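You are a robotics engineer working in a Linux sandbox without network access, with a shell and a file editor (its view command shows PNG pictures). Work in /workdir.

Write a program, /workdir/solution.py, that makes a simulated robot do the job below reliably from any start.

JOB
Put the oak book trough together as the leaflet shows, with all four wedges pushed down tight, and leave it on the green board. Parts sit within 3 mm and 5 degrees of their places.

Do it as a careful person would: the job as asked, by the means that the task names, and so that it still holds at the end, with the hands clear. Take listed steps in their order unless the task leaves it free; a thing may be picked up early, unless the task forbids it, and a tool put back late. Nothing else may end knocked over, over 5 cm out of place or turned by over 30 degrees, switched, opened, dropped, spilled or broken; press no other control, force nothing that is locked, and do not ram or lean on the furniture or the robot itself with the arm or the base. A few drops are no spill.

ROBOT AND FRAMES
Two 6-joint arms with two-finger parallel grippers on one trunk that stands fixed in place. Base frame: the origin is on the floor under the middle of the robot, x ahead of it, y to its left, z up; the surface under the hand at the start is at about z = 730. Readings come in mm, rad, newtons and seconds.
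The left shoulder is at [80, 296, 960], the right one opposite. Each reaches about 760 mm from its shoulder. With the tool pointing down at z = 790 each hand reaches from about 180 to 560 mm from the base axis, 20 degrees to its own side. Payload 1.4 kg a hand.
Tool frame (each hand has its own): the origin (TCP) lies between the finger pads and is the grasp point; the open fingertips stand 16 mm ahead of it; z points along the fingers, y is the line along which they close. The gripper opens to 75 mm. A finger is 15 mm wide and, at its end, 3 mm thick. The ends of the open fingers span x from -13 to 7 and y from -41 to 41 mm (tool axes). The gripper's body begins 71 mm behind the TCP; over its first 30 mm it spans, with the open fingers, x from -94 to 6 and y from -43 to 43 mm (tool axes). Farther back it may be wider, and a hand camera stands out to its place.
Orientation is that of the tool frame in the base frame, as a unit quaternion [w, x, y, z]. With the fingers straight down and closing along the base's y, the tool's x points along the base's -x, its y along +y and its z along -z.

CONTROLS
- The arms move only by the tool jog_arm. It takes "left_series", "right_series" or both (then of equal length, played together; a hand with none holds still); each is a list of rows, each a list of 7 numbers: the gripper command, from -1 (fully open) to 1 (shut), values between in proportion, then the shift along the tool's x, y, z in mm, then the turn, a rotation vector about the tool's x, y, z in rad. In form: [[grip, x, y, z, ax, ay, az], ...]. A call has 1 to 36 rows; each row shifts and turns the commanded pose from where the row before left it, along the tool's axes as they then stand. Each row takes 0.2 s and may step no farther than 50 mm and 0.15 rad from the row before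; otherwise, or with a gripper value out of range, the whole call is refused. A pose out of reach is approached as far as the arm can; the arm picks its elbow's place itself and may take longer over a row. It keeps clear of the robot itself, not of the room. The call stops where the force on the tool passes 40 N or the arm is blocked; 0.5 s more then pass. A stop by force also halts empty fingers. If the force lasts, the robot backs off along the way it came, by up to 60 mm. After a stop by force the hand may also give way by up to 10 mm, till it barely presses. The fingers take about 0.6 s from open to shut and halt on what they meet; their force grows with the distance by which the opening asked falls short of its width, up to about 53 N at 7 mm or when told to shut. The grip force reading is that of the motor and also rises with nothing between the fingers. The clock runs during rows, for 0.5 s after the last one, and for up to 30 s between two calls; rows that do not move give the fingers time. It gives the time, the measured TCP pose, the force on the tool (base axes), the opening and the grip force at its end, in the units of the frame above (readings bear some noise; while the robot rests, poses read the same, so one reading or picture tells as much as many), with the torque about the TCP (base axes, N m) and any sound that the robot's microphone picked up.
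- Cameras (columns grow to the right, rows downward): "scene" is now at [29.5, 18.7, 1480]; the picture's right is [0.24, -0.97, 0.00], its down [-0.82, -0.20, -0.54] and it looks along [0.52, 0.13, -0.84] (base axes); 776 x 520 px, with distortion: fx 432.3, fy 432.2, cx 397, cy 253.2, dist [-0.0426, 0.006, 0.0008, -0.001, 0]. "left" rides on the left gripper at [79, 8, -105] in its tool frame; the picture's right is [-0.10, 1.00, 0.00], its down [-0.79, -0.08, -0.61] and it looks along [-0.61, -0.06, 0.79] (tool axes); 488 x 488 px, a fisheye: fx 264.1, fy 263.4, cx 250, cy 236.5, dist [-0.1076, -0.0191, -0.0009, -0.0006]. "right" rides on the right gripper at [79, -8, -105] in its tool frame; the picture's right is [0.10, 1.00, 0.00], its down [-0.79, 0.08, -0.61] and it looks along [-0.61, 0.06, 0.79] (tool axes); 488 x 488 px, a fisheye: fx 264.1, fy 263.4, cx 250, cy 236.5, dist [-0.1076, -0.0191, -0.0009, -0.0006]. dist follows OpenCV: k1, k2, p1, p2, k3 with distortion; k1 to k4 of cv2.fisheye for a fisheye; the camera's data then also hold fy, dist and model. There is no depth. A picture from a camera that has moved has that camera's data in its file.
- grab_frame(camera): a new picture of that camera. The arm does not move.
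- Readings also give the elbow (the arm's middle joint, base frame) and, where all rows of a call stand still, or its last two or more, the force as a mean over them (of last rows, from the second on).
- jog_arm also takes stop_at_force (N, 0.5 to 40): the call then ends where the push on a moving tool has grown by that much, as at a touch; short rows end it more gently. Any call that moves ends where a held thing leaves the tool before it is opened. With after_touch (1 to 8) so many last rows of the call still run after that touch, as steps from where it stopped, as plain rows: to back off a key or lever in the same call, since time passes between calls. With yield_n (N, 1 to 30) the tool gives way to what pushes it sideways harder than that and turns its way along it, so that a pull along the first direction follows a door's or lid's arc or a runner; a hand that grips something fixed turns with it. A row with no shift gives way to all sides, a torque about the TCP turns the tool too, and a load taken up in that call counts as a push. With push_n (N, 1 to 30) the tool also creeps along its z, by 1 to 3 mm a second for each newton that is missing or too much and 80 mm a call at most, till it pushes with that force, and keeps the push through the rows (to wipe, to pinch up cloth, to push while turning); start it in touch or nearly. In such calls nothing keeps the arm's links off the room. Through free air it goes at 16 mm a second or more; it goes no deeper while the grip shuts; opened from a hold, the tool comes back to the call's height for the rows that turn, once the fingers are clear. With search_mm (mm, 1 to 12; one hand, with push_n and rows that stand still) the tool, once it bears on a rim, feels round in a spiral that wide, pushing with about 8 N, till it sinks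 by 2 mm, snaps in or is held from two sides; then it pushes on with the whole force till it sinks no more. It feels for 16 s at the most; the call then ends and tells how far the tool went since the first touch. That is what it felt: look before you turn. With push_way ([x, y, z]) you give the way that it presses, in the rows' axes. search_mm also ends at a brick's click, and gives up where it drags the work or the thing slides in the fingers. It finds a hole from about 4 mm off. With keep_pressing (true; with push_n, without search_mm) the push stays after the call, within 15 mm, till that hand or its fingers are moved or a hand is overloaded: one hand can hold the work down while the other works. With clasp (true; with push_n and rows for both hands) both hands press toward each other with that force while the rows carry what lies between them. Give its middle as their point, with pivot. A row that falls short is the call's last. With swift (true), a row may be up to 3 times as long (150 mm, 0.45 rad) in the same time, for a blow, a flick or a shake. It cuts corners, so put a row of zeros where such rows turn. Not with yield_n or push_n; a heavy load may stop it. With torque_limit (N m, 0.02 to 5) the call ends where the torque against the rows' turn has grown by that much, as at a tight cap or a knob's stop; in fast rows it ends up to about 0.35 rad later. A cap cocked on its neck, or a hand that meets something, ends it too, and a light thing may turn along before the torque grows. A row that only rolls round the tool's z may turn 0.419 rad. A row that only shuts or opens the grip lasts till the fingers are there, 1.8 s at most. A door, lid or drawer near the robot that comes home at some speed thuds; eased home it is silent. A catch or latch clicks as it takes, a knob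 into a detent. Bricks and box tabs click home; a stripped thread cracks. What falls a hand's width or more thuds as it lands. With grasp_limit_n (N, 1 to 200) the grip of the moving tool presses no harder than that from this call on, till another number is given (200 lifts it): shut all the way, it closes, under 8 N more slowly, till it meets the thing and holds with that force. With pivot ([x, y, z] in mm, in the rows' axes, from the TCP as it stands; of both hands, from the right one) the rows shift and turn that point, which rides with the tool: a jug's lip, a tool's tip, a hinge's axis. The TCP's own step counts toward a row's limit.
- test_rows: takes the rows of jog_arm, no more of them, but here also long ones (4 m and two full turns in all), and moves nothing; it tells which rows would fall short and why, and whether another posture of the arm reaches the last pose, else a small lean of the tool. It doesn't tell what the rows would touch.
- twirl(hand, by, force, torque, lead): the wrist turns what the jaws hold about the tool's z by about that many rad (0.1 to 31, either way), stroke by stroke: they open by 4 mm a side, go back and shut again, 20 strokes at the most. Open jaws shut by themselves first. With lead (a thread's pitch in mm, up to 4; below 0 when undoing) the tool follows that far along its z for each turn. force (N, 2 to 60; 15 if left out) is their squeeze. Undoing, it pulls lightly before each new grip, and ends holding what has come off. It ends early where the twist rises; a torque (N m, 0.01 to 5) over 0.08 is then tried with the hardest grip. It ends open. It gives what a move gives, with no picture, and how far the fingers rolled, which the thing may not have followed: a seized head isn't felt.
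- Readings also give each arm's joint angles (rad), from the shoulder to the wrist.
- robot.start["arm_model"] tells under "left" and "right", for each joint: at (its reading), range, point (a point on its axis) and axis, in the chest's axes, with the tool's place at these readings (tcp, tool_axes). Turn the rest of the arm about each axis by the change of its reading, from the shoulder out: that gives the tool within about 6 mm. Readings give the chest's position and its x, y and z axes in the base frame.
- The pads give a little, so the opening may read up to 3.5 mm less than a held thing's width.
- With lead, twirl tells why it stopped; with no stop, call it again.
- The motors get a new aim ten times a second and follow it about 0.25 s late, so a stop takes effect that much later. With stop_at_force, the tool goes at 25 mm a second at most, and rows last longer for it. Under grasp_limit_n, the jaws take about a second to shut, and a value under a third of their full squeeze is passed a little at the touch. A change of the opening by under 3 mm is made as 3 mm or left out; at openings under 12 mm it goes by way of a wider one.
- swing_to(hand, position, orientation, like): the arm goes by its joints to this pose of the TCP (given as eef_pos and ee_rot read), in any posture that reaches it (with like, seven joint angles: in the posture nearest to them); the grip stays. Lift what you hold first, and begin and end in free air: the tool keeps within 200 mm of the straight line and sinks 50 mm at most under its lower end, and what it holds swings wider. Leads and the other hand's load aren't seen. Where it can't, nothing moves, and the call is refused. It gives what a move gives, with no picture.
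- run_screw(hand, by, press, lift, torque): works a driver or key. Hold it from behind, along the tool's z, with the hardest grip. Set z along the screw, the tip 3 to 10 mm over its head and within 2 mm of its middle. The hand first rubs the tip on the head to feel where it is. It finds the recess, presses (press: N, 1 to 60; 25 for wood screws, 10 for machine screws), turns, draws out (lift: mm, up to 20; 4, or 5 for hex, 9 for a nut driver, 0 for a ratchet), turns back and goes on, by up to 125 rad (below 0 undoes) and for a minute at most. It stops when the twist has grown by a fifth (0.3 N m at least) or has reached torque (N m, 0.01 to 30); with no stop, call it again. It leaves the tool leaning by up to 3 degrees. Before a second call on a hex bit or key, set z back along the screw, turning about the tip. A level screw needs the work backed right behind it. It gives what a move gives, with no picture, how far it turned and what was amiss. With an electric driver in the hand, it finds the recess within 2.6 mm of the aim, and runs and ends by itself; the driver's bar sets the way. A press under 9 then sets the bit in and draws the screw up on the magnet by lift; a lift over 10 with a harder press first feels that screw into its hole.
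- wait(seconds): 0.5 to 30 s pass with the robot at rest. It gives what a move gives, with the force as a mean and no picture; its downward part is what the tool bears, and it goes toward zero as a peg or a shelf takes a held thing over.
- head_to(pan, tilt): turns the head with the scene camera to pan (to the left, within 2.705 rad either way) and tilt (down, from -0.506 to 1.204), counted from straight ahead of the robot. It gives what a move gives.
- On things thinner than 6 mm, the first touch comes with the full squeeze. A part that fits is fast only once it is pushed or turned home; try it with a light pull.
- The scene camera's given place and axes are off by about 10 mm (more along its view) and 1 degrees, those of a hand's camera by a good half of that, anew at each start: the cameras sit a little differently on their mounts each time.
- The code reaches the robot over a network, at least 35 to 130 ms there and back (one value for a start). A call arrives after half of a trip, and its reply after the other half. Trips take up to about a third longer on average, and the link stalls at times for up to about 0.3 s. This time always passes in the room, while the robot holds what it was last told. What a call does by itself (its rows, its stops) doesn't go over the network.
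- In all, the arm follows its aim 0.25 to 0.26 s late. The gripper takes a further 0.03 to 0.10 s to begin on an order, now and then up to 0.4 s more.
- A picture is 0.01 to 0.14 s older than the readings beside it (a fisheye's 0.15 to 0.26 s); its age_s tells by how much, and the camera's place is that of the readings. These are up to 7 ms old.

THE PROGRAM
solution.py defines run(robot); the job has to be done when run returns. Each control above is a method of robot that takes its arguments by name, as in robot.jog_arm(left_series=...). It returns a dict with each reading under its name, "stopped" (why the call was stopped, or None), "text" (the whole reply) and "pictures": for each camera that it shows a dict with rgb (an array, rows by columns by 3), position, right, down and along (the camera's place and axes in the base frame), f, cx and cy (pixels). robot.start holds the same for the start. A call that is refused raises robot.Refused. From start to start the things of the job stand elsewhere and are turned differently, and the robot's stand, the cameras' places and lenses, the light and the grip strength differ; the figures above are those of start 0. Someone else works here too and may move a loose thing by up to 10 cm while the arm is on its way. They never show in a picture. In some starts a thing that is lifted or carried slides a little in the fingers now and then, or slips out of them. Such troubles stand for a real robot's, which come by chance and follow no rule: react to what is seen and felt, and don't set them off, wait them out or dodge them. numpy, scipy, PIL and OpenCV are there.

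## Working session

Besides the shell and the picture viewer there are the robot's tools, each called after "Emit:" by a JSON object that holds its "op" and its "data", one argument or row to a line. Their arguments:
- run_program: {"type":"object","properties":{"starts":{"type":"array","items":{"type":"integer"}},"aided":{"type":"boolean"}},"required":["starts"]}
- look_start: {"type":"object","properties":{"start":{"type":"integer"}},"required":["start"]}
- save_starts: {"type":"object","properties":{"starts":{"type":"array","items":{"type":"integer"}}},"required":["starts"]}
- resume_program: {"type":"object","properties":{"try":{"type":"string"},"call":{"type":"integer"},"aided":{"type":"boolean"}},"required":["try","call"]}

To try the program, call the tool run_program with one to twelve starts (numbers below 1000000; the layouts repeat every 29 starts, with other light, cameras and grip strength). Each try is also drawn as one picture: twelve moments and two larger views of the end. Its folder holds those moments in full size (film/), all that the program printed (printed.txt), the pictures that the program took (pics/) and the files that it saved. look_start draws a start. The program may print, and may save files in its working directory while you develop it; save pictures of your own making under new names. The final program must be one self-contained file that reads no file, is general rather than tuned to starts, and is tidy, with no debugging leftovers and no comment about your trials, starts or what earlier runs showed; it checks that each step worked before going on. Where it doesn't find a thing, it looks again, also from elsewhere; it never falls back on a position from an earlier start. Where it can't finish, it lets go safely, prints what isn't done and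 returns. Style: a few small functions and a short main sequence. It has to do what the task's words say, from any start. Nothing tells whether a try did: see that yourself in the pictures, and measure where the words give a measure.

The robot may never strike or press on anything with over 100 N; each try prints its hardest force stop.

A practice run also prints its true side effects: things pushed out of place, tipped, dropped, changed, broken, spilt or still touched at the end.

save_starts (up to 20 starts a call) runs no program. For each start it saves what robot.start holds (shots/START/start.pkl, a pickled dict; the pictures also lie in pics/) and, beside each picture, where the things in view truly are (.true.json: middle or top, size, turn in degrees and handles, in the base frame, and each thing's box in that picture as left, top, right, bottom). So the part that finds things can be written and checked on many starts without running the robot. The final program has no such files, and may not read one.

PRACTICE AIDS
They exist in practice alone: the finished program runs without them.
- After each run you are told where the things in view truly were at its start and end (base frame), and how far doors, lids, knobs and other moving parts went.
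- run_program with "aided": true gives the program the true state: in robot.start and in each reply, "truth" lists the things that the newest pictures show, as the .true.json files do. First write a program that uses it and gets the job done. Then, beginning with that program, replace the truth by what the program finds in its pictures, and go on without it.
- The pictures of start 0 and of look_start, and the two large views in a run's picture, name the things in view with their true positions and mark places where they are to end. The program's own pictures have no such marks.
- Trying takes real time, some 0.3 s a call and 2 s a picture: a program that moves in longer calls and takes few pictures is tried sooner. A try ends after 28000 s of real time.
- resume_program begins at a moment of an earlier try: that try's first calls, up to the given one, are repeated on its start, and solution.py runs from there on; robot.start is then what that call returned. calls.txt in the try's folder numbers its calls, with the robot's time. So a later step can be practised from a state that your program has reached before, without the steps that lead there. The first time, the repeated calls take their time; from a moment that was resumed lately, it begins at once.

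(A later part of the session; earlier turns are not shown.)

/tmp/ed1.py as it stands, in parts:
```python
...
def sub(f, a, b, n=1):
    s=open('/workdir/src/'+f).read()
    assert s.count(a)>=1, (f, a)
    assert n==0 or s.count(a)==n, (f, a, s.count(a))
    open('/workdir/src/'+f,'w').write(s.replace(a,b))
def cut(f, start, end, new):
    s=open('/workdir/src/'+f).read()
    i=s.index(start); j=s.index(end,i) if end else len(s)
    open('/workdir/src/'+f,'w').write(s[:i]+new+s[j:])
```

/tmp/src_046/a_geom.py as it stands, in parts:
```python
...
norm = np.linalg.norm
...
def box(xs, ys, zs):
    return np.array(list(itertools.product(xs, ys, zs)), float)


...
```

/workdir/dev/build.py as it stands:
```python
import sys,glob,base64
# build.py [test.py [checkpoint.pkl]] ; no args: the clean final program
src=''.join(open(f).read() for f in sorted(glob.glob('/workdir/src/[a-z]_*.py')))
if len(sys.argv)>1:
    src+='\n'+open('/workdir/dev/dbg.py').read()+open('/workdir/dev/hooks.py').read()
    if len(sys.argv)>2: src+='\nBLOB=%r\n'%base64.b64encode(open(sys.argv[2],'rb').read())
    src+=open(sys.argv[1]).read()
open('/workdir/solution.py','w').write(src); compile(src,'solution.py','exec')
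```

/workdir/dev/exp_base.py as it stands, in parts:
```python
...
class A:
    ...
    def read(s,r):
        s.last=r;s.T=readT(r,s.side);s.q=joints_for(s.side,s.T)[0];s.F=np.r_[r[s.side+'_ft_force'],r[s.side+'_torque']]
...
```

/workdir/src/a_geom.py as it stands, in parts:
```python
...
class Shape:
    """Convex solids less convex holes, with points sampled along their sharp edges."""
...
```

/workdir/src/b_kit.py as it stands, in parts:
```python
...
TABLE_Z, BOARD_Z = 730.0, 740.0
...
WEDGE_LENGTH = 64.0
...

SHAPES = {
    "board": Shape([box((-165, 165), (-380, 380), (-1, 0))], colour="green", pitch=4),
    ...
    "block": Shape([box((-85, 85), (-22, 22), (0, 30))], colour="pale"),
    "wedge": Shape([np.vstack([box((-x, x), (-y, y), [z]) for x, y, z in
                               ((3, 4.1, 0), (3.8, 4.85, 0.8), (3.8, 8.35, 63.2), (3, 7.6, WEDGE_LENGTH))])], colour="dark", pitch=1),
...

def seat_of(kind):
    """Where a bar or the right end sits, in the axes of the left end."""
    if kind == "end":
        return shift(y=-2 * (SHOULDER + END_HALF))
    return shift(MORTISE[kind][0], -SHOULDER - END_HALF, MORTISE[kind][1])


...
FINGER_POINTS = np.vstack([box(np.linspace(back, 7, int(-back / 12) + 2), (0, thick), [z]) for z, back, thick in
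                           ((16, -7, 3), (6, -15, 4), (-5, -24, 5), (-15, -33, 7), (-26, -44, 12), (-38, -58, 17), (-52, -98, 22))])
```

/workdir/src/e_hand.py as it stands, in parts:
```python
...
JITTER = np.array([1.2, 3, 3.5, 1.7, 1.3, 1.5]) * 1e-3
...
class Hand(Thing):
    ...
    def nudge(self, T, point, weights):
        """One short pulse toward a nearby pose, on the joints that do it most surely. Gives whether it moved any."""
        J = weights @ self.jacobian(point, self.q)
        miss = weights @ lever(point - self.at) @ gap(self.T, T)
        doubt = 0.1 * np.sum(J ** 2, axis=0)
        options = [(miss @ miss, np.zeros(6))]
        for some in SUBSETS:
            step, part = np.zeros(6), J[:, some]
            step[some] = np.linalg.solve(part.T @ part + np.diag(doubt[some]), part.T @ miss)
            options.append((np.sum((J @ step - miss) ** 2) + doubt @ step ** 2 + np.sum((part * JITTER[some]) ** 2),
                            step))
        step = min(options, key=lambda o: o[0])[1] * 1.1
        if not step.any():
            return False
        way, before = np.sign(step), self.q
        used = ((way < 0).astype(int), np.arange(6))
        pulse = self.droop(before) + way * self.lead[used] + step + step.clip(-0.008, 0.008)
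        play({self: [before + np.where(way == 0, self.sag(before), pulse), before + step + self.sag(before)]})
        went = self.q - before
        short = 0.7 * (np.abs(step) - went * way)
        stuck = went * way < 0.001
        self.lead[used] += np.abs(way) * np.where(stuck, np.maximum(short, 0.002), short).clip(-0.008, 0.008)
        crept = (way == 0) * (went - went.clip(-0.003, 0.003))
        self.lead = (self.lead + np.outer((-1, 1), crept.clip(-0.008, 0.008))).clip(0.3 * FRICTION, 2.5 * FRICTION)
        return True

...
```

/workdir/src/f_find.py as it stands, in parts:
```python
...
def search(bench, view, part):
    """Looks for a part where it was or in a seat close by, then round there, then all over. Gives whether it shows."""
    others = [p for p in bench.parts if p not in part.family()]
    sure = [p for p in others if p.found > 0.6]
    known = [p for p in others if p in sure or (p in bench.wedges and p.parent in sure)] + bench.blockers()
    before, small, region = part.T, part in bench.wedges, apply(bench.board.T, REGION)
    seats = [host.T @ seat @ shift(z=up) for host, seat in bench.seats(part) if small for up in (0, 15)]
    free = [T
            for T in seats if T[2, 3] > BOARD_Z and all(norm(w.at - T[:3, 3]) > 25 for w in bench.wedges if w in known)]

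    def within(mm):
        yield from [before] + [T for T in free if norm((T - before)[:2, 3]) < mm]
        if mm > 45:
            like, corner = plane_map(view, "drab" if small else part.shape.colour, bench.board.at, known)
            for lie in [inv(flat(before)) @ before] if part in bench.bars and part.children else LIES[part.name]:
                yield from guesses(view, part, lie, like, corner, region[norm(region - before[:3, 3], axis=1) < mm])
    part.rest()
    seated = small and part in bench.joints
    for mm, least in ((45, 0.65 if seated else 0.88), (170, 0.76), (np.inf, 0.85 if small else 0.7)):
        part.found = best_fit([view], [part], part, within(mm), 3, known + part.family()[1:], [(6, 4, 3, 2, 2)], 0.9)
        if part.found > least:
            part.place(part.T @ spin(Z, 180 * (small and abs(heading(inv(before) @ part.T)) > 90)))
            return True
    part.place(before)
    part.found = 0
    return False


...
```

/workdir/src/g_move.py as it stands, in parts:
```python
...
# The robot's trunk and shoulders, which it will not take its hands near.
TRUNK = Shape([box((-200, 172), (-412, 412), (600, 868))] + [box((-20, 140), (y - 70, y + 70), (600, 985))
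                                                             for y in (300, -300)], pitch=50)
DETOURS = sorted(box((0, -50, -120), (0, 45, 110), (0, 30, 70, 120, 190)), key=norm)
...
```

```bash
cd /workdir; cat > /tmp/e62.py <<'EOF'
exec(open('/tmp/ed1.py').read())
cut('b_kit.py','    "wedge": Shape([np.vstack([box((-x, x)','}\n\n\ndef seat_of','    "wedge": wedge_shape(),\n')
sub('b_kit.py','''SHAPES = {''','''def wedge_shape():
    levels = (3, 4.1, 0), (3.8, 4.85, 0.8), (3.8, 8.35, 63.2), (3, 7.6, WEDGE_LENGTH)
    return Shape([np.vstack([box((-x, x), (-y, y), [z]) for x, y, z in levels])], colour="dark", pitch=1)


SHAPES = {''')
sub('b_kit.py','''(-15, -33, 7), (-26, -44, 12), (-38''','''(-15, -33, 7), (-26, -44, 12),
                            (-38''')
sub('e_hand.py','''            options.append((np.sum((J @ step - miss) ** 2) + doubt @ step ** 2 + np.sum((part * JITTER[some]) ** 2),
                            step))''','''            cost = np.sum((J @ step - miss) ** 2) + doubt @ step ** 2 + np.sum((part * JITTER[some]) ** 2)
            options.append((cost, step))''')
sub('f_find.py','''    free = [T
            for T in seats if T[2, 3] > BOARD_Z and all(norm(w.at - T[:3, 3]) > 25 for w in bench.wedges if w in known)]''','''    taken = [w.at for w in bench.wedges if w in known]
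    free = [T for T in seats if T[2, 3] > BOARD_Z and all(norm(at - T[:3, 3]) > 25 for at in taken)]''')
sub('g_move.py','''TRUNK = Shape([box((-200, 172), (-412, 412), (600, 868))] + [box((-20, 140), (y - 70, y + 70), (600, 985))
                                                             for y in (300, -300)], pitch=50)''','''TRUNK = Shape([box((-200, 172), (-412, 412), (600, 868)),
               *(box((-20, 140), (y - 70, y + 70), (600, 985)) for y in (300, -300))], pitch=50)''')
EOF
python3 /tmp/e62.py; awk 'length>120 {print FILENAME":"FNR": "length": "$0}' src/*.py; (OMP_NUM_THREADS=1 timeout 500 python3 dev/dry.py 3 2>&1 | tail -1) & (OMP_NUM_THREADS=1 timeout 500 python3 dev/dry.py 8 2>&1 | tail -1); wait; python3 dev/build.py /tmp/cap.py; cd /tmp/w && timeout 400 python3 /tmp/t9.py 2>&1 | tail -5; cat /tmp/t9.py | head -30
```

```text
3 [432.  81.] t=780 pics=181 cpu=17 rail 28 drive/let_up l gap 2.5; drive/let_up r gap 2.5
8 [532.  78.] t=866 pics=203 cpu=19 rail 28 drive/let_up l gap 2.5; drive/let_up r gap 2.5
4.799387454986572
import pickle,glob,time,runpy,cv2,numpy as np
src=open('/workdir/solution.py').read()+'''
def run(robot):
    b=Bench(robot); b.board.place(shift(440,-30,740))
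    for p,P in zip(b.parts,(shift(35,0,9),shift(-105,0,22),shift(30,245),shift(30,-245),shift(0,-335))): p.place(b.board.T@P)
    b.look(b.left); b.look(b.left,b.right,b.head); b.view(b.head.camera); checkpoint(b,'x')
    b.joints[b.shelf]=b.seats(b.shelf)[0]; b.joints[b.wedges[0]]=b.shelf,slot_of('shelf',1); b.relink()
    def press_home():
        b.look(b.left)
    press_home(); gauge(b,b.wedges[0]); search(b,b.views[0],b.rail)
    b.joints[b.ends[1]]=b.seats(b.ends[1])[0]; b.joints[b.rail]=b.seats(b.rail)[0]; press_home()
    b.lost=[b.rail]
    try: find_again(b)
    except Trouble as e: print('While',e)
'''
open('/tmp/w/s2.py','w').write(src)
G=runpy.run_path('/tmp/w/s2.py'); globals().update({k:v for k,v in G.items() if k!='print'})
exec(open('/tmp/t8.py').read().split('\n',2)[2].split('r=Fake(4)')[0])
r=Fake(4); t=time.time(); runpy.run_path('/tmp/w/s2.py')['run'](r); print(time.time()-t)
```

```bash
cd /workdir; rm -rf /tmp/src_046; cp -r src /tmp/src_046; python3 dev/build.py; cp solution.py /tmp/clean_046.py; grep -c "DEV HOOKS\|pickle\|truth" solution.py; tail -22 solution.py
```

```text
0
            else:
                step(bench, *arguments)
        except Trouble as trouble:
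            print(f"While {words}: {trouble}")
            bench.lost += [trouble.part] * bool(trouble.part)
            troubled = True


def run(robot):
    bench = Bench(robot)
    try:
        survey(bench)
        assemble(bench)
    except (Trouble, robot.Refused) as trouble:
        print("Stopped:", trouble)
    for hand in (bench.right, bench.left):
        try:
            get_clear(bench, hand)
        except (Trouble, robot.Refused):
            hand.set_opening(75)
    undone = [words for words, *_ in open_steps(bench)]
    print("Not done: " + "; ".join(undone) if undone else "The trough is together and wedged.")
```

Emit:
{"op": "run_program", "data": {
  "starts": [200,201,202,203,204,205,206,207,208,209,210,211],
  "aided": false
}}

```text
start 200: the program ran to its end; ended at 934 s after 757 calls; force stops 0; side effects: none; picture: runs/046_start200/film.png
truly, at the start (base frame, mm): green board top [526.0, 117.0, 740.0], turned -89.0 degrees; trough shelf middle [561.0, 118.0, 749.0], turned -89.0 degrees; trough rail middle [421.0, 115.0, 762.0], turned -89.0 degrees; trough end middle [552.0, 363.0, 808.0], turned -89.0 degrees; dark wedge middle [472.0, -219.0, 777.0], turned -89.0 degrees; dark wedge middle [512.0, -218.0, 777.0], turned -89.0 degrees; trough end middle [560.0, -127.0, 808.0], turned -89.0 degrees; dark wedge middle [552.0, -218.0, 777.0], turned -89.0 degrees; dark wedge middle [592.0, -217.0, 777.0], turned -89.0 degrees; book trough parts board middle [526.0, 117.0, 735.0], turned -89.0 degrees; turned knob middle [675.0, -562.0, 923.0], turned -90.0 degrees; split spindle middle [664.0, -485.0, 812.0], turned -90.0 degrees; spindle middle [675.0, -610.0, 826.0], turned -90.0 degrees; top rail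 middle [675.0, -680.0, 896.0], turned -90.0 degrees; spindle middle [675.0, -657.0, 826.0], turned -90.0 degrees; split spindle middle [716.0, -485.0, 812.0], turned 10.0 degrees
truly, at the end (base frame, mm): green board top [526.0, 117.0, 740.0], turned -89.0 degrees; trough shelf middle [440.0, 79.0, 779.0], turned -90.0 degrees; trough rail middle [506.0, 78.0, 845.0], turned -90.0 degrees; trough end middle [462.0, 198.0, 808.0], turned -90.0 degrees; dark wedge middle [441.0, 213.0, 776.0], turned -90.0 degrees; dark wedge middle [507.0, 213.0, 841.0], turned -90.0 degrees; trough end middle [460.0, -40.0, 808.0], turned -90.0 degrees; dark wedge middle [439.0, -56.0, 776.0], turned -90.0 degrees; dark wedge middle [505.0, -56.0, 841.0], turned -90.0 degrees; wedge block middle [525.0, -216.0, 755.0], turned -89.0 degrees; turned knob middle [675.0, -562.0, 923.0], turned -90.0 degrees; split spindle middle [664.0, -485.0, 812.0], turned -90.0 degrees
While putting the shelf on: the right hand cannot reach its place
The trough is together and wedged.

start 201: the program ran to its end; ended at 983 s after 836 calls; force stops 0; side effects: none; picture: runs/046_start201/film.png
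truly, at the start (base frame, mm): green board top [392.0, 64.0, 740.0], turned -90.0 degrees; trough shelf middle [427.0, 64.0, 749.0], turned -90.0 degrees; trough rail middle [287.0, 64.0, 762.0], turned -90.0 degrees; trough end middle [422.0, 309.0, 808.0], turned -90.0 degrees; dark wedge middle [333.0, -271.0, 777.0], turned -90.0 degrees; dark wedge middle [373.0, -271.0, 777.0], turned -90.0 degrees; trough end middle [422.0, -181.0, 808.0], turned -90.0 degrees; dark wedge middle [413.0, -271.0, 777.0], turned -90.0 degrees; dark wedge middle [453.0, -271.0, 777.0], turned -90.0 degrees; wedge block middle [393.0, -271.0, 755.0], turned -90.0 degrees; book trough parts board middle [392.0, 64.0, 735.0], turned -90.0 degrees; split spindle middle [514.0, -535.0, 812.0], turned -90.0 degrees; book trough leaflet middle [720.0, 77.0, 863.0], turned -83.0 degrees; split spindle middle [566.0, -535.0, 812.0], turned 10.0 degrees; spindle block middle [540.0, -535.0, 741.0], turned -90.0 degrees
truly, at the end (base frame, mm): trough shelf middle [386.0, 105.0, 779.0], turned -81.0 degrees; trough rail middle [450.0, 115.0, 845.0], turned -81.0 degrees; trough end middle [388.0, 226.0, 808.0], turned -81.0 degrees; dark wedge middle [365.0, 238.0, 776.0], turned -81.0 degrees; dark wedge middle [429.0, 248.0, 842.0], turned -81.0 degrees; trough end middle [425.0, -9.0, 808.0], turned -81.0 degrees; dark wedge middle [406.0, -28.0, 776.0], turned -81.0 degrees; dark wedge middle [471.0, -18.0, 842.0], turned -81.0 degrees; turned knob middle [525.0, -612.0, 923.0], turned -90.0 degrees; split spindle middle [514.0, -535.0, 812.0], turned -90.0 degrees; wedge block middle [397.0, -277.0, 755.0], turned -97.0 degrees; split spindle middle [566.0, -535.0, 812.0],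 turned 10.0 degrees; spindle middle [525.0, -660.0, 826.0], turned -90.0 degrees; spindle block middle [540.0, -535.0, 741.0], turned -90.0 degrees; top rail middle [525.0, -730.0, 896.0], turned -90.0 degrees; spindle middle [525.0, -707.0, 826.0], turned -90.0 degrees
The trough is together and wedged.

start 202: the program ran to its end; ended at 879 s after 770 calls; force stops 0; side effects: none; picture: runs/046_start202/film.png
truly, at the start (base frame, mm): green board top [435.0, 4.0, 740.0], turned -89.0 degrees; trough shelf middle [470.0, 4.0, 749.0], turned -89.0 degrees; trough rail middle [330.0, 3.0, 762.0], turned -89.0 degrees; trough end middle [463.0, 249.0, 808.0], turned -89.0 degrees; dark wedge middle [379.0, -332.0, 777.0], turned -89.0 degrees; dark wedge middle [419.0, -331.0, 777.0], turned -89.0 degrees; trough end middle [468.0, -241.0, 808.0], turned -89.0 degrees; dark wedge middle [459.0, -331.0, 777.0], turned -89.0 degrees; dark wedge middle [499.0, -331.0, 777.0], turned -89.0 degrees; turned knob middle [575.0, -662.0, 923.0], turned -90.0 degrees; split spindle middle [564.0, -585.0, 812.0], turned -90.0 degrees; wedge block middle [439.0, -331.0, 755.0], turned -89.0 degrees; spindle middle [575.0, -710.0, 826.0], turned -90.0 degrees; split spindle middle [616.0, -585.0, 812.0], turned 10.0 degrees; top rail middle [575.0, -780.0, 896.0], turned -90.0 degrees; spindle middle [575.0, -757.0, 826.0], turned -90.0 degrees
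truly, at the end (base frame, mm): green board top [435.0, 4.0, 740.0], turned -89.0 degrees; trough shelf middle [325.0, 44.0, 779.0], turned -92.0 degrees; trough rail middle [391.0, 41.0, 845.0], turned -92.0 degrees; trough end middle [351.0, 162.0, 808.0], turned -92.0 degrees; dark wedge middle [330.0, 178.0, 776.0], turned -92.0 degrees; dark wedge middle [396.0, 176.0, 842.0], turned -92.0 degrees; trough end middle [341.0, -76.0, 808.0], turned -92.0 degrees; dark wedge middle [319.0, -90.0, 776.0], turned -92.0 degrees; dark wedge middle [385.0, -93.0, 842.0], turned -92.0 degrees; wedge block middle [438.0, -334.0, 755.0], turned -90.0 degrees; split spindle middle [564.0, -585.0, 812.0], turned -90.0 degrees; turned knob middle [575.0, -662.0, 923.0], turned -90.0 degrees; split spindle middle [616.0, -585.0, 812.0], turned 10.0 degrees; spindle block middle [590.0, -585.0, 741.0], turned -90.0 degrees; spindle middle [575.0, -710.0, 826.0], turned -90.0 degrees
The trough is together and wedged.

start 203: the program ran to its end; ended at 767 s after 641 calls; force stops 0; side effects: none; picture: runs/046_start203/film.png
truly, at the start (base frame, mm): green board top [432.0, 170.0, 740.0], turned -88.0 degrees; trough shelf middle [467.0, 171.0, 749.0], turned -88.0 degrees; trough rail middle [327.0, 166.0, 762.0], turned -88.0 degrees; trough end middle [453.0, 416.0, 808.0], turned -88.0 degrees; dark wedge middle [384.0, -167.0, 777.0], turned -88.0 degrees; dark wedge middle [424.0, -166.0, 777.0], turned -88.0 degrees; trough end middle [471.0, -74.0, 808.0], turned -88.0 degrees; dark wedge middle [464.0, -164.0, 777.0], turned -88.0 degrees; dark wedge middle [504.0, -163.0, 777.0], turned -88.0 degrees; turned knob middle [575.0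, -512.0, 923.0], turned -90.0 degrees; split spindle middle [564.0, -435.0, 812.0], turned -90.0 degrees; spindle middle [575.0, -559.0, 826.0], turned -90.0 degrees; top rail middle [575.0, -630.0, 896.0], turned -90.0 degrees; spindle middle [575.0, -606.0, 826.0], turned -90.0 degrees; book trough parts board middle [432.0, 170.0, 735.0], turned -88.0 degrees; split spindle middle [616.0, -435.0, 812.0], turned 10.0 degrees
truly, at the end (base frame, mm): green board top [432.0, 170.0, 740.0], turned -88.0 degrees; trough shelf middle [365.0, 87.0, 779.0], turned -79.0 degrees; trough rail middle [430.0, 100.0, 845.0], turned -79.0 degrees; trough end middle [362.0, 208.0, 808.0], turned -79.0 degrees; dark wedge middle [338.0, 219.0, 776.0], turned -79.0 degrees; dark wedge middle [403.0, 232.0, 841.0], turned -79.0 degrees; trough end middle [410.0, -26.0, 808.0], turned -79.0 degrees; dark wedge middle [392.0, -45.0, 776.0], turned -79.0 degrees; dark wedge middle [456.0, -32.0, 842.0], turned -79.0 degrees; turned knob middle [575.0, -512.0, 923.0], turned -90.0 degrees; split spindle middle [564.0, -435.0, 812.0], turned -90.0 degrees; spindle middle [575.0, -559.0, 826.0], turned -90.0 degrees; top rail middle [575.0, -630.0, 896.0], turned -90.0 degrees; spindle middle [575.0, -606.0, 826.0], turned -90.0 degrees; split spindle middle [616.0, -435.0, 812.0], turned 10.0 degrees; spindle middle [575.0, -653.0, 826.0], turned -90.0 degrees
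The trough is together and wedged.

start 204: the program ran to its end; ended at 817 s after 672 calls; force stops 0; side effects: none; picture: runs/046_start204/film.png
truly, at the start (base frame, mm): green board top [445.0, -56.0, 740.0], turned -90.0 degrees; trough shelf middle [480.0, -56.0, 749.0], turned -90.0 degrees; trough rail middle [340.0, -57.0, 762.0], turned -90.0 degrees; trough end middle [473.0, 189.0, 808.0], turned -90.0 degrees; dark wedge middle [388.0, -392.0, 777.0], turned -90.0 degrees; dark wedge middle [428.0, -391.0, 777.0], turned -90.0 degrees; trough end middle [477.0, -301.0, 808.0], turned -90.0 degrees; dark wedge middle [468.0, -391.0, 777.0], turned -90.0 degrees; dark wedge middle [508.0, -391.0, 777.0], turned -90.0 degrees; wedge block middle [448.0, -391.0, 755.0], turned -90.0 degrees; split spindle middle [564.0, -635.0, 812.0], turned -90.0 degrees; turned knob middle [575.0, -712.0, 923.0], turned -90.0 degrees
truly, at the end (base frame, mm): trough shelf middle [405.0, 40.0, 779.0], turned -91.0 degrees; trough rail middle [471.0, 39.0, 845.0], turned -91.0 degrees; trough end middle [428.0, 159.0, 808.0], turned -91.0 degrees; dark wedge middle [407.0, 174.0, 776.0], turned -91.0 degrees; dark wedge middle [473.0, 174.0, 841.0], turned -91.0 degrees; trough end middle [425.0, -79.0, 808.0], turned -91.0 degrees; dark wedge middle [404.0, -94.0, 776.0], turned -91.0 degrees; dark wedge middle [469.0, -95.0, 842.0], turned -91.0 degrees; wedge block middle [451.0, -390.0, 755.0], turned -89.0 degrees; split spindle middle [564.0, -635.0, 812.0], turned -90.0 degrees; turned knob middle [575.0, -712.0, 923.0], turned -90.0 degrees; split spindle middle [616.0, -635.0, 812.0], turned 10.0 degrees; spindle block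 middle [590.0, -635.0, 741.0], turned -90.0 degrees
The trough is together and wedged.

start 205: the program ran to its end; ended at 1174 s after 910 calls; force stops 0; side effects: none; picture: runs/046_start205/film.png
truly, at the start (base frame, mm): green board top [438.0, 33.0, 740.0], turned -89.0 degrees; trough shelf middle [473.0, 34.0, 749.0], turned -89.0 degrees; trough rail middle [333.0, 31.0, 762.0], turned -89.0 degrees; trough end middle [462.0, 279.0, 808.0], turned -89.0 degrees; dark wedge middle [387.0, -303.0, 777.0], turned -89.0 degrees; dark wedge middle [427.0, -302.0, 777.0], turned -89.0 degrees; trough end middle [474.0, -211.0, 808.0], turned -89.0 degrees; dark wedge middle [467.0, -301.0, 777.0], turned -89.0 degrees; dark wedge middle [507.0, -300.0, 777.0], turned -89.0 degrees; book trough parts board middle [438.0, 33.0, 735.0], turned -89.0 degrees; turned knob middle [575.0, -612.0, 923.0], turned -90.0 degrees; split spindle middle [564.0, -535.0, 812.0], turned -90.0 degrees; spindle middle [575.0, -660.0, 826.0], turned -90.0 degrees; top rail middle [575.0, -730.0, 896.0], turned -90.0 degrees; spindle middle [575.0, -707.0, 826.0], turned -90.0 degrees; split spindle middle [616.0, -535.0, 812.0], turned 10.0 degrees
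truly, at the end (base frame, mm): trough shelf middle [388.0, 95.0, 779.0], turned -80.0 degrees; trough rail middle [453.0, 106.0, 845.0], turned -80.0 degrees; trough end middle [388.0, 215.0, 808.0], turned -80.0 degrees; dark wedge middle [364.0, 227.0, 776.0], turned -80.0 degrees; dark wedge middle [429.0, 238.0, 842.0], turned -80.0 degrees; trough end middle [429.0, -19.0, 808.0], turned -80.0 degrees; dark wedge middle [411.0, -38.0, 776.0], turned -80.0 degrees; dark wedge middle [476.0, -27.0, 842.0], turned -80.0 degrees; wedge block middle [444.0, -302.0, 755.0], turned -89.0 degrees; turned knob middle [575.0, -612.0, 923.0], turned -90.0 degrees; split spindle middle [564.0, -535.0, 812.0], turned -90.0 degrees; split spindle middle [616.0, -535.0, 812.0], turned 10.0 degrees; spindle middle [575.0, -660.0, 826.0], turned -90.0 degrees; spindle block middle [590.0, -535.0, 741.0], turned -90.0 degrees; top rail middle [575.0, -730.0, 896.0], turned -90.0 degrees; spindle middle [575.0, -707.0, 826.0], turned -90.0 degrees
While putting the shelf on: the end has slid in the left hand
While putting the end on: the end has slid in the right hand
While putting the end on: the end has slid in the right hand
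The trough is together and wedged.

start 206: the program ran to its end; ended at 796 s after 659 calls; force stops 0; side effects: none; picture: runs/046_start206/film.png
truly, at the start (base frame, mm): green board top [432.0, 81.0, 740.0], turned -90.0 degrees; trough shelf middle [467.0, 81.0, 749.0], turned -90.0 degrees; trough rail middle [327.0, 81.0, 762.0], turned -90.0 degrees; trough end middle [462.0, 326.0, 808.0], turned -90.0 degrees; dark wedge middle [372.0, -254.0, 777.0], turned -90.0 degrees; dark wedge middle [412.0, -254.0, 777.0], turned -90.0 degrees; trough end middle [462.0, -164.0, 808.0], turned -90.0 degrees; dark wedge middle [452.0, -254.0, 777.0], turned -90.0 degrees; dark wedge middle [492.0, -254.0, 777.0], turned -90.0 degrees; wedge block middle [432.0, -254.0, 755.0], turned -90.0 degrees; book trough parts board middle [432.0, 81.0, 735.0], turned -90.0 degrees; split spindle middle [564.0, -485.0, 812.0], turned -90.0 degrees; book trough leaflet middle [723.0, 120.0, 863.0], turned -89.0 degrees; split spindle middle [616.0, -485.0, 812.0], turned 10.0 degrees; spindle block middle [590.0, -485.0, 741.0], turned -90.0 degrees; turned knob middle [575.0, -562.0, 923.0], turned -90.0 degrees
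truly, at the end (base frame, mm): green board top [432.0, 81.0, 740.0], turned -90.0 degrees; trough shelf middle [344.0, 48.0, 779.0], turned -91.0 degrees; trough rail middle [410.0, 46.0, 845.0], turned -91.0 degrees; trough end middle [368.0, 166.0, 808.0], turned -91.0 degrees; dark wedge middle [346.0, 182.0, 776.0], turned -91.0 degrees; dark wedge middle [412.0, 181.0, 842.0], turned -91.0 degrees; trough end middle [362.0, -72.0, 808.0], turned -91.0 degrees; dark wedge middle [341.0, -87.0, 776.0], turned -91.0 degrees; dark wedge middle [407.0, -88.0, 841.0], turned -91.0 degrees; turned knob middle [575.0, -562.0, 923.0], turned -90.0 degrees; split spindle middle [564.0, -485.0, 812.0], turned -90.0 degrees; wedge block middle [434.0, -259.0, 755.0], turned -98.0 degrees; spindle middle [575.0, -610.0, 826.0], turned -90.0 degrees; split spindle middle [616.0, -485.0, 812.0], turned 10.0 degrees; top rail middle [575.0, -680.0, 896.0], turned -90.0 degrees; spindle middle [575.0, -657.0, 826.0], turned -90.0 degrees
The trough is together and wedged.

start 207: the program ran to its end; ended at 848 s after 665 calls; force stops 0; side effects: none; picture: runs/046_start207/film.png
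truly, at the start (base frame, mm): green board top [444.0, -24.0, 740.0], turned -90.0 degrees; trough shelf middle [479.0, -24.0, 749.0], turned -90.0 degrees; trough rail middle [339.0, -24.0, 762.0], turned -90.0 degrees; trough end middle [475.0, 221.0, 808.0], turned -90.0 degrees; dark wedge middle [384.0, -359.0, 777.0], turned -90.0 degrees; dark wedge middle [424.0, -359.0, 777.0], turned -90.0 degrees; trough end middle [474.0, -269.0, 808.0], turned -90.0 degrees; dark wedge middle [464.0, -359.0, 777.0], turned -90.0 degrees; dark wedge middle [504.0, -359.0, 777.0], turned -90.0 degrees; wedge block middle [444.0, -359.0, 755.0], turned -90.0 degrees; book trough parts board middle [444.0, -24.0, 735.0], turned -90.0 degrees; split spindle middle [564.0, -635.0, 812.0], turned -90.0 degrees
truly, at the end (base frame, mm): trough shelf middle [394.0, 74.0, 779.0], turned -82.0 degrees; trough rail middle [460.0, 83.0, 845.0], turned -82.0 degrees; trough end middle [399.0, 195.0, 808.0], turned -82.0 degrees; dark wedge middle [376.0, 207.0, 776.0], turned -82.0 degrees; dark wedge middle [441.0, 216.0, 842.0], turned -82.0 degrees; trough end middle [432.0, -41.0, 808.0], turned -82.0 degrees; dark wedge middle [412.0, -59.0, 776.0], turned -82.0 degrees; dark wedge middle [478.0, -50.0, 842.0], turned -82.0 degrees; wedge block middle [439.0, -358.0, 755.0], turned -90.0 degrees; split spindle middle [564.0, -635.0, 812.0], turned -90.0 degrees; turned knob middle [575.0, -712.0, 923.0], turned -90.0 degrees; split spindle middle [616.0, -635.0, 812.0], turned 10.0 degrees; spindle block middle [590.0, -635.0, 741.0], turned -90.0 degrees
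The trough is together and wedged.

start 208: the program ran to its end; ended at 1004 s after 772 calls; force stops 0; side effects: none; picture: runs/046_start208/film.png
truly, at the start (base frame, mm): green board top [437.0, -40.0, 740.0], turned -89.0 degrees; trough shelf middle [472.0, -39.0, 749.0], turned -89.0 degrees; trough rail middle [332.0, -41.0, 762.0], turned -89.0 degrees; trough end middle [463.0, 206.0, 808.0], turned -89.0 degrees; dark wedge middle [383.0, -376.0, 777.0], turned -89.0 degrees; dark wedge middle [423.0, -375.0, 777.0], turned -89.0 degrees; trough end middle [471.0, -284.0, 808.0], turned -89.0 degrees; dark wedge middle [463.0, -374.0, 777.0], turned -89.0 degrees; dark wedge middle [503.0, -374.0, 777.0], turned -89.0 degrees; book trough parts board middle [437.0, -40.0, 735.0], turned -89.0 degrees; wedge block middle [443.0, -375.0, 755.0], turned -89.0 degrees; split spindle middle [564.0, -635.0, 812.0], turned -90.0 degrees; turned knob middle [575.0, -712.0, 923.0], turned -90.0 degrees
truly, at the end (base frame, mm): trough shelf middle [425.0, 35.0, 779.0], turned -90.0 degrees; trough rail middle [491.0, 35.0, 845.0], turned -90.0 degrees; trough end middle [447.0, 154.0, 808.0], turned -90.0 degrees; dark wedge middle [426.0, 170.0, 776.0], turned -90.0 degrees; dark wedge middle [492.0, 169.0, 842.0], turned -90.0 degrees; trough end middle [446.0, -84.0, 808.0], turned -90.0 degrees; dark wedge middle [424.0, -99.0, 776.0], turned -90.0 degrees; dark wedge middle [490.0, -100.0, 841.0], turned -90.0 degrees; wedge block middle [442.0, -376.0, 755.0], turned -90.0 degrees; split spindle middle [564.0, -635.0, 812.0], turned -90.0 degrees; turned knob middle [575.0, -712.0, 923.0], turned -90.0 degrees;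 split spindle middle [616.0, -635.0, 812.0], turned 10.0 degrees; spindle block middle [590.0, -635.0, 741.0], turned -90.0 degrees
The trough is together and wedged.

start 209: the program ran to its end; ended at 912 s after 698 calls; force stops 0; side effects: none; picture: runs/046_start209/film.png
truly, at the start (base frame, mm): green board top [397.0, 122.0, 740.0], turned -90.0 degrees; trough shelf middle [432.0, 122.0, 749.0], turned -90.0 degrees; trough rail middle [292.0, 122.0, 762.0], turned -90.0 degrees; trough end middle [427.0, 367.0, 808.0], turned -90.0 degrees; dark wedge middle [338.0, -213.0, 777.0], turned -90.0 degrees; dark wedge middle [378.0, -213.0, 777.0], turned -90.0 degrees; trough end middle [428.0, -123.0, 808.0], turned -90.0 degrees; dark wedge middle [418.0, -213.0, 777.0], turned -90.0 degrees; dark wedge middle [458.0, -213.0, 777.0], turned -90.0 degrees; book trough parts board middle [397.0, 122.0, 735.0], turned -90.0 degrees; wedge block middle [398.0, -213.0, 755.0], turned -90.0 degrees; book trough leaflet middle [713.0, 113.0, 863.0], turned -95.0 degrees
truly, at the end (base frame, mm): green board top [397.0, 122.0, 740.0], turned -90.0 degrees; trough shelf middle [400.0, 42.0, 779.0], turned -93.0 degrees; trough rail middle [466.0, 38.0, 845.0], turned -93.0 degrees; trough end middle [428.0, 160.0, 808.0], turned -93.0 degrees; dark wedge middle [408.0, 176.0, 776.0], turned -93.0 degrees; dark wedge middle [474.0, 173.0, 841.0], turned -93.0 degrees; trough end middle [414.0, -78.0, 808.0], turned -93.0 degrees; dark wedge middle [392.0, -92.0, 776.0], turned -93.0 degrees; dark wedge middle [458.0, -96.0, 842.0], turned -93.0 degrees; turned knob middle [525.0, -512.0, 923.0], turned -90.0 degrees;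 split spindle middle [514.0, -435.0, 812.0], turned -90.0 degrees; spindle middle [525.0, -559.0, 826.0], turned -90.0 degrees; top rail middle [525.0, -630.0, 896.0], turned -90.0 degrees; spindle middle [525.0, -606.0, 826.0], turned -90.0 degrees; split spindle middle [566.0, -435.0, 812.0], turned 10.0 degrees; wedge block middle [397.0, -219.0, 755.0], turned -98.0 degrees
The trough is together and wedged.

start 210: the program ran to its end; ended at 847 s after 717 calls; force stops 0; side effects: none; picture: runs/046_start210/film.png
truly, at the start (base frame, mm): green board top [435.0, 4.0, 740.0], turned -89.0 degrees; trough shelf middle [470.0, 5.0, 749.0], turned -89.0 degrees; trough rail middle [330.0, 2.0, 762.0], turned -89.0 degrees; trough end middle [460.0, 250.0, 808.0], turned -89.0 degrees; dark wedge middle [381.0, -332.0, 777.0], turned -89.0 degrees; dark wedge middle [421.0, -331.0, 777.0], turned -89.0 degrees; trough end middle [469.0, -240.0, 808.0], turned -89.0 degrees; dark wedge middle [461.0, -330.0, 777.0], turned -89.0 degrees; dark wedge middle [501.0, -330.0, 777.0], turned -89.0 degrees; book trough parts board middle [435.0, 4.0, 735.0], turned -89.0 degrees; wedge block middle [441.0, -331.0, 755.0], turned -89.0 degrees; split spindle middle [564.0, -585.0, 812.0], turned -90.0 degrees; turned knob middle [575.0, -662.0, 923.0], turned -90.0 degrees; split spindle middle [616.0, -585.0, 812.0], turned 10.0 degrees; spindle middle [575.0, -710.0, 826.0], turned -90.0 degrees; spindle block middle [590.0, -585.0, 741.0], turned -90.0 degrees
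truly, at the end (base frame, mm): trough shelf middle [392.0, 64.0, 779.0], turned -90.0 degrees; trough rail middle [458.0, 63.0, 845.0], turned -90.0 degrees; trough end middle [413.0, 183.0, 808.0], turned -90.0 degrees; dark wedge middle [392.0, 198.0, 776.0], turned -90.0 degrees; dark wedge middle [458.0, 198.0, 842.0], turned -90.0 degrees; trough end middle [412.0, -55.0, 808.0], turned -90.0 degrees; dark wedge middle [391.0, -71.0, 775.0], turned -90.0 degrees; dark wedge middle [457.0, -71.0, 842.0], turned -90.0 degrees; wedge block middle [438.0, -331.0, 755.0], turned -89.0 degrees; split spindle middle [564.0, -585.0, 812.0], turned -90.0 degrees; turned knob middle [575.0, -662.0, 923.0], turned -90.0 degrees; split spindle middle [616.0, -585.0, 812.0], turned 10.0 degrees; spindle block middle [590.0, -585.0, 741.0], turned -90.0 degrees; spindle middle [575.0, -710.0, 826.0], turned -90.0 degrees
The trough is together and wedged.

start 211: the program ran to its end; ended at 955 s after 762 calls; force stops 0; side effects: none; picture: runs/046_start211/film.png
truly, at the start (base frame, mm): green board top [532.0, 78.0, 740.0], turned -90.0 degrees; trough shelf middle [567.0, 78.0, 749.0], turned -90.0 degrees; trough rail middle [427.0, 79.0, 762.0], turned -90.0 degrees; trough end middle [563.0, 323.0, 808.0], turned -90.0 degrees; dark wedge middle [470.0, -257.0, 777.0], turned -90.0 degrees; dark wedge middle [510.0, -257.0, 777.0], turned -90.0 degrees; trough end middle [561.0, -167.0, 808.0], turned -90.0 degrees; dark wedge middle [550.0, -257.0, 777.0], turned -90.0 degrees; dark wedge middle [590.0, -257.0, 777.0], turned -90.0 degrees; book trough parts board middle [532.0, 78.0, 735.0], turned -90.0 degrees; turned knob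 middle [675.0, -562.0, 923.0], turned -90.0 degrees; split spindle middle [664.0, -485.0, 812.0], turned -90.0 degrees; spindle middle [675.0, -610.0, 826.0], turned -90.0 degrees; top rail middle [675.0, -680.0, 896.0], turned -90.0 degrees; wedge block middle [530.0, -257.0, 755.0], turned -90.0 degrees; spindle middle [675.0, -657.0, 826.0], turned -90.0 degrees
truly, at the end (base frame, mm): green board top [532.0, 78.0, 740.0], turned -90.0 degrees; trough shelf middle [426.0, 41.0, 779.0], turned -91.0 degrees; trough rail middle [491.0, 40.0, 845.0], turned -91.0 degrees; trough end middle [450.0, 160.0, 808.0], turned -92.0 degrees; dark wedge middle [429.0, 176.0, 776.0], turned -92.0 degrees; dark wedge middle [495.0, 174.0, 841.0], turned -92.0 degrees; trough end middle [444.0, -78.0, 808.0], turned -91.0 degrees; dark wedge middle [422.0, -93.0, 776.0], turned -91.0 degrees; dark wedge middle [488.0, -95.0, 841.0], turned -91.0 degrees; wedge block middle [528.0, -259.0, 755.0], turned -90.0 degrees; turned knob middle [675.0, -562.0, 923.0], turned -90.0 degrees; split spindle middle [664.0, -485.0, 812.0], turned -90.0 degrees
The trough is together and wedged.
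```

View /workdir/runs/046_start205/film.png

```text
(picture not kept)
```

```bash
cd /workdir; ls runs/046_start205 runs/046_start205/film; ls runs/046_start205/pics | tail -5; cat runs/046_start205/printed.txt; tail -3 runs/046_start205/calls.txt | cut -c1-300
```

```text
runs/046_start205:
calls.txt
film
film.png
pics
printed.txt
solution.py

runs/046_start205/film:
00_0s.png
01_80s.png
02_153s.png
03_239s.png
04_453s.png
05_603s.png
06_727s.png
07_823s.png
08_881s.png
09_902s.png
10_1015s.png
11_1174s.png
948_left.png
952_left.json
952_left.png
956_left.json
956_left.png
While putting the shelf on: the end has slid in the left hand
While putting the end on: the end has slid in the right hand
While putting the end on: the end has slid in the right hand
The trough is together and wedged.
908 1167.0 s jog_arm
909 1170.9 s jog_arm
910 1174.0 s jog_arm
```

```bash
cd /workdir; python3 dev/build.py /tmp/cap.py; cat /tmp/cap.py
```

```text
CAP[:]=[1700,8]
```

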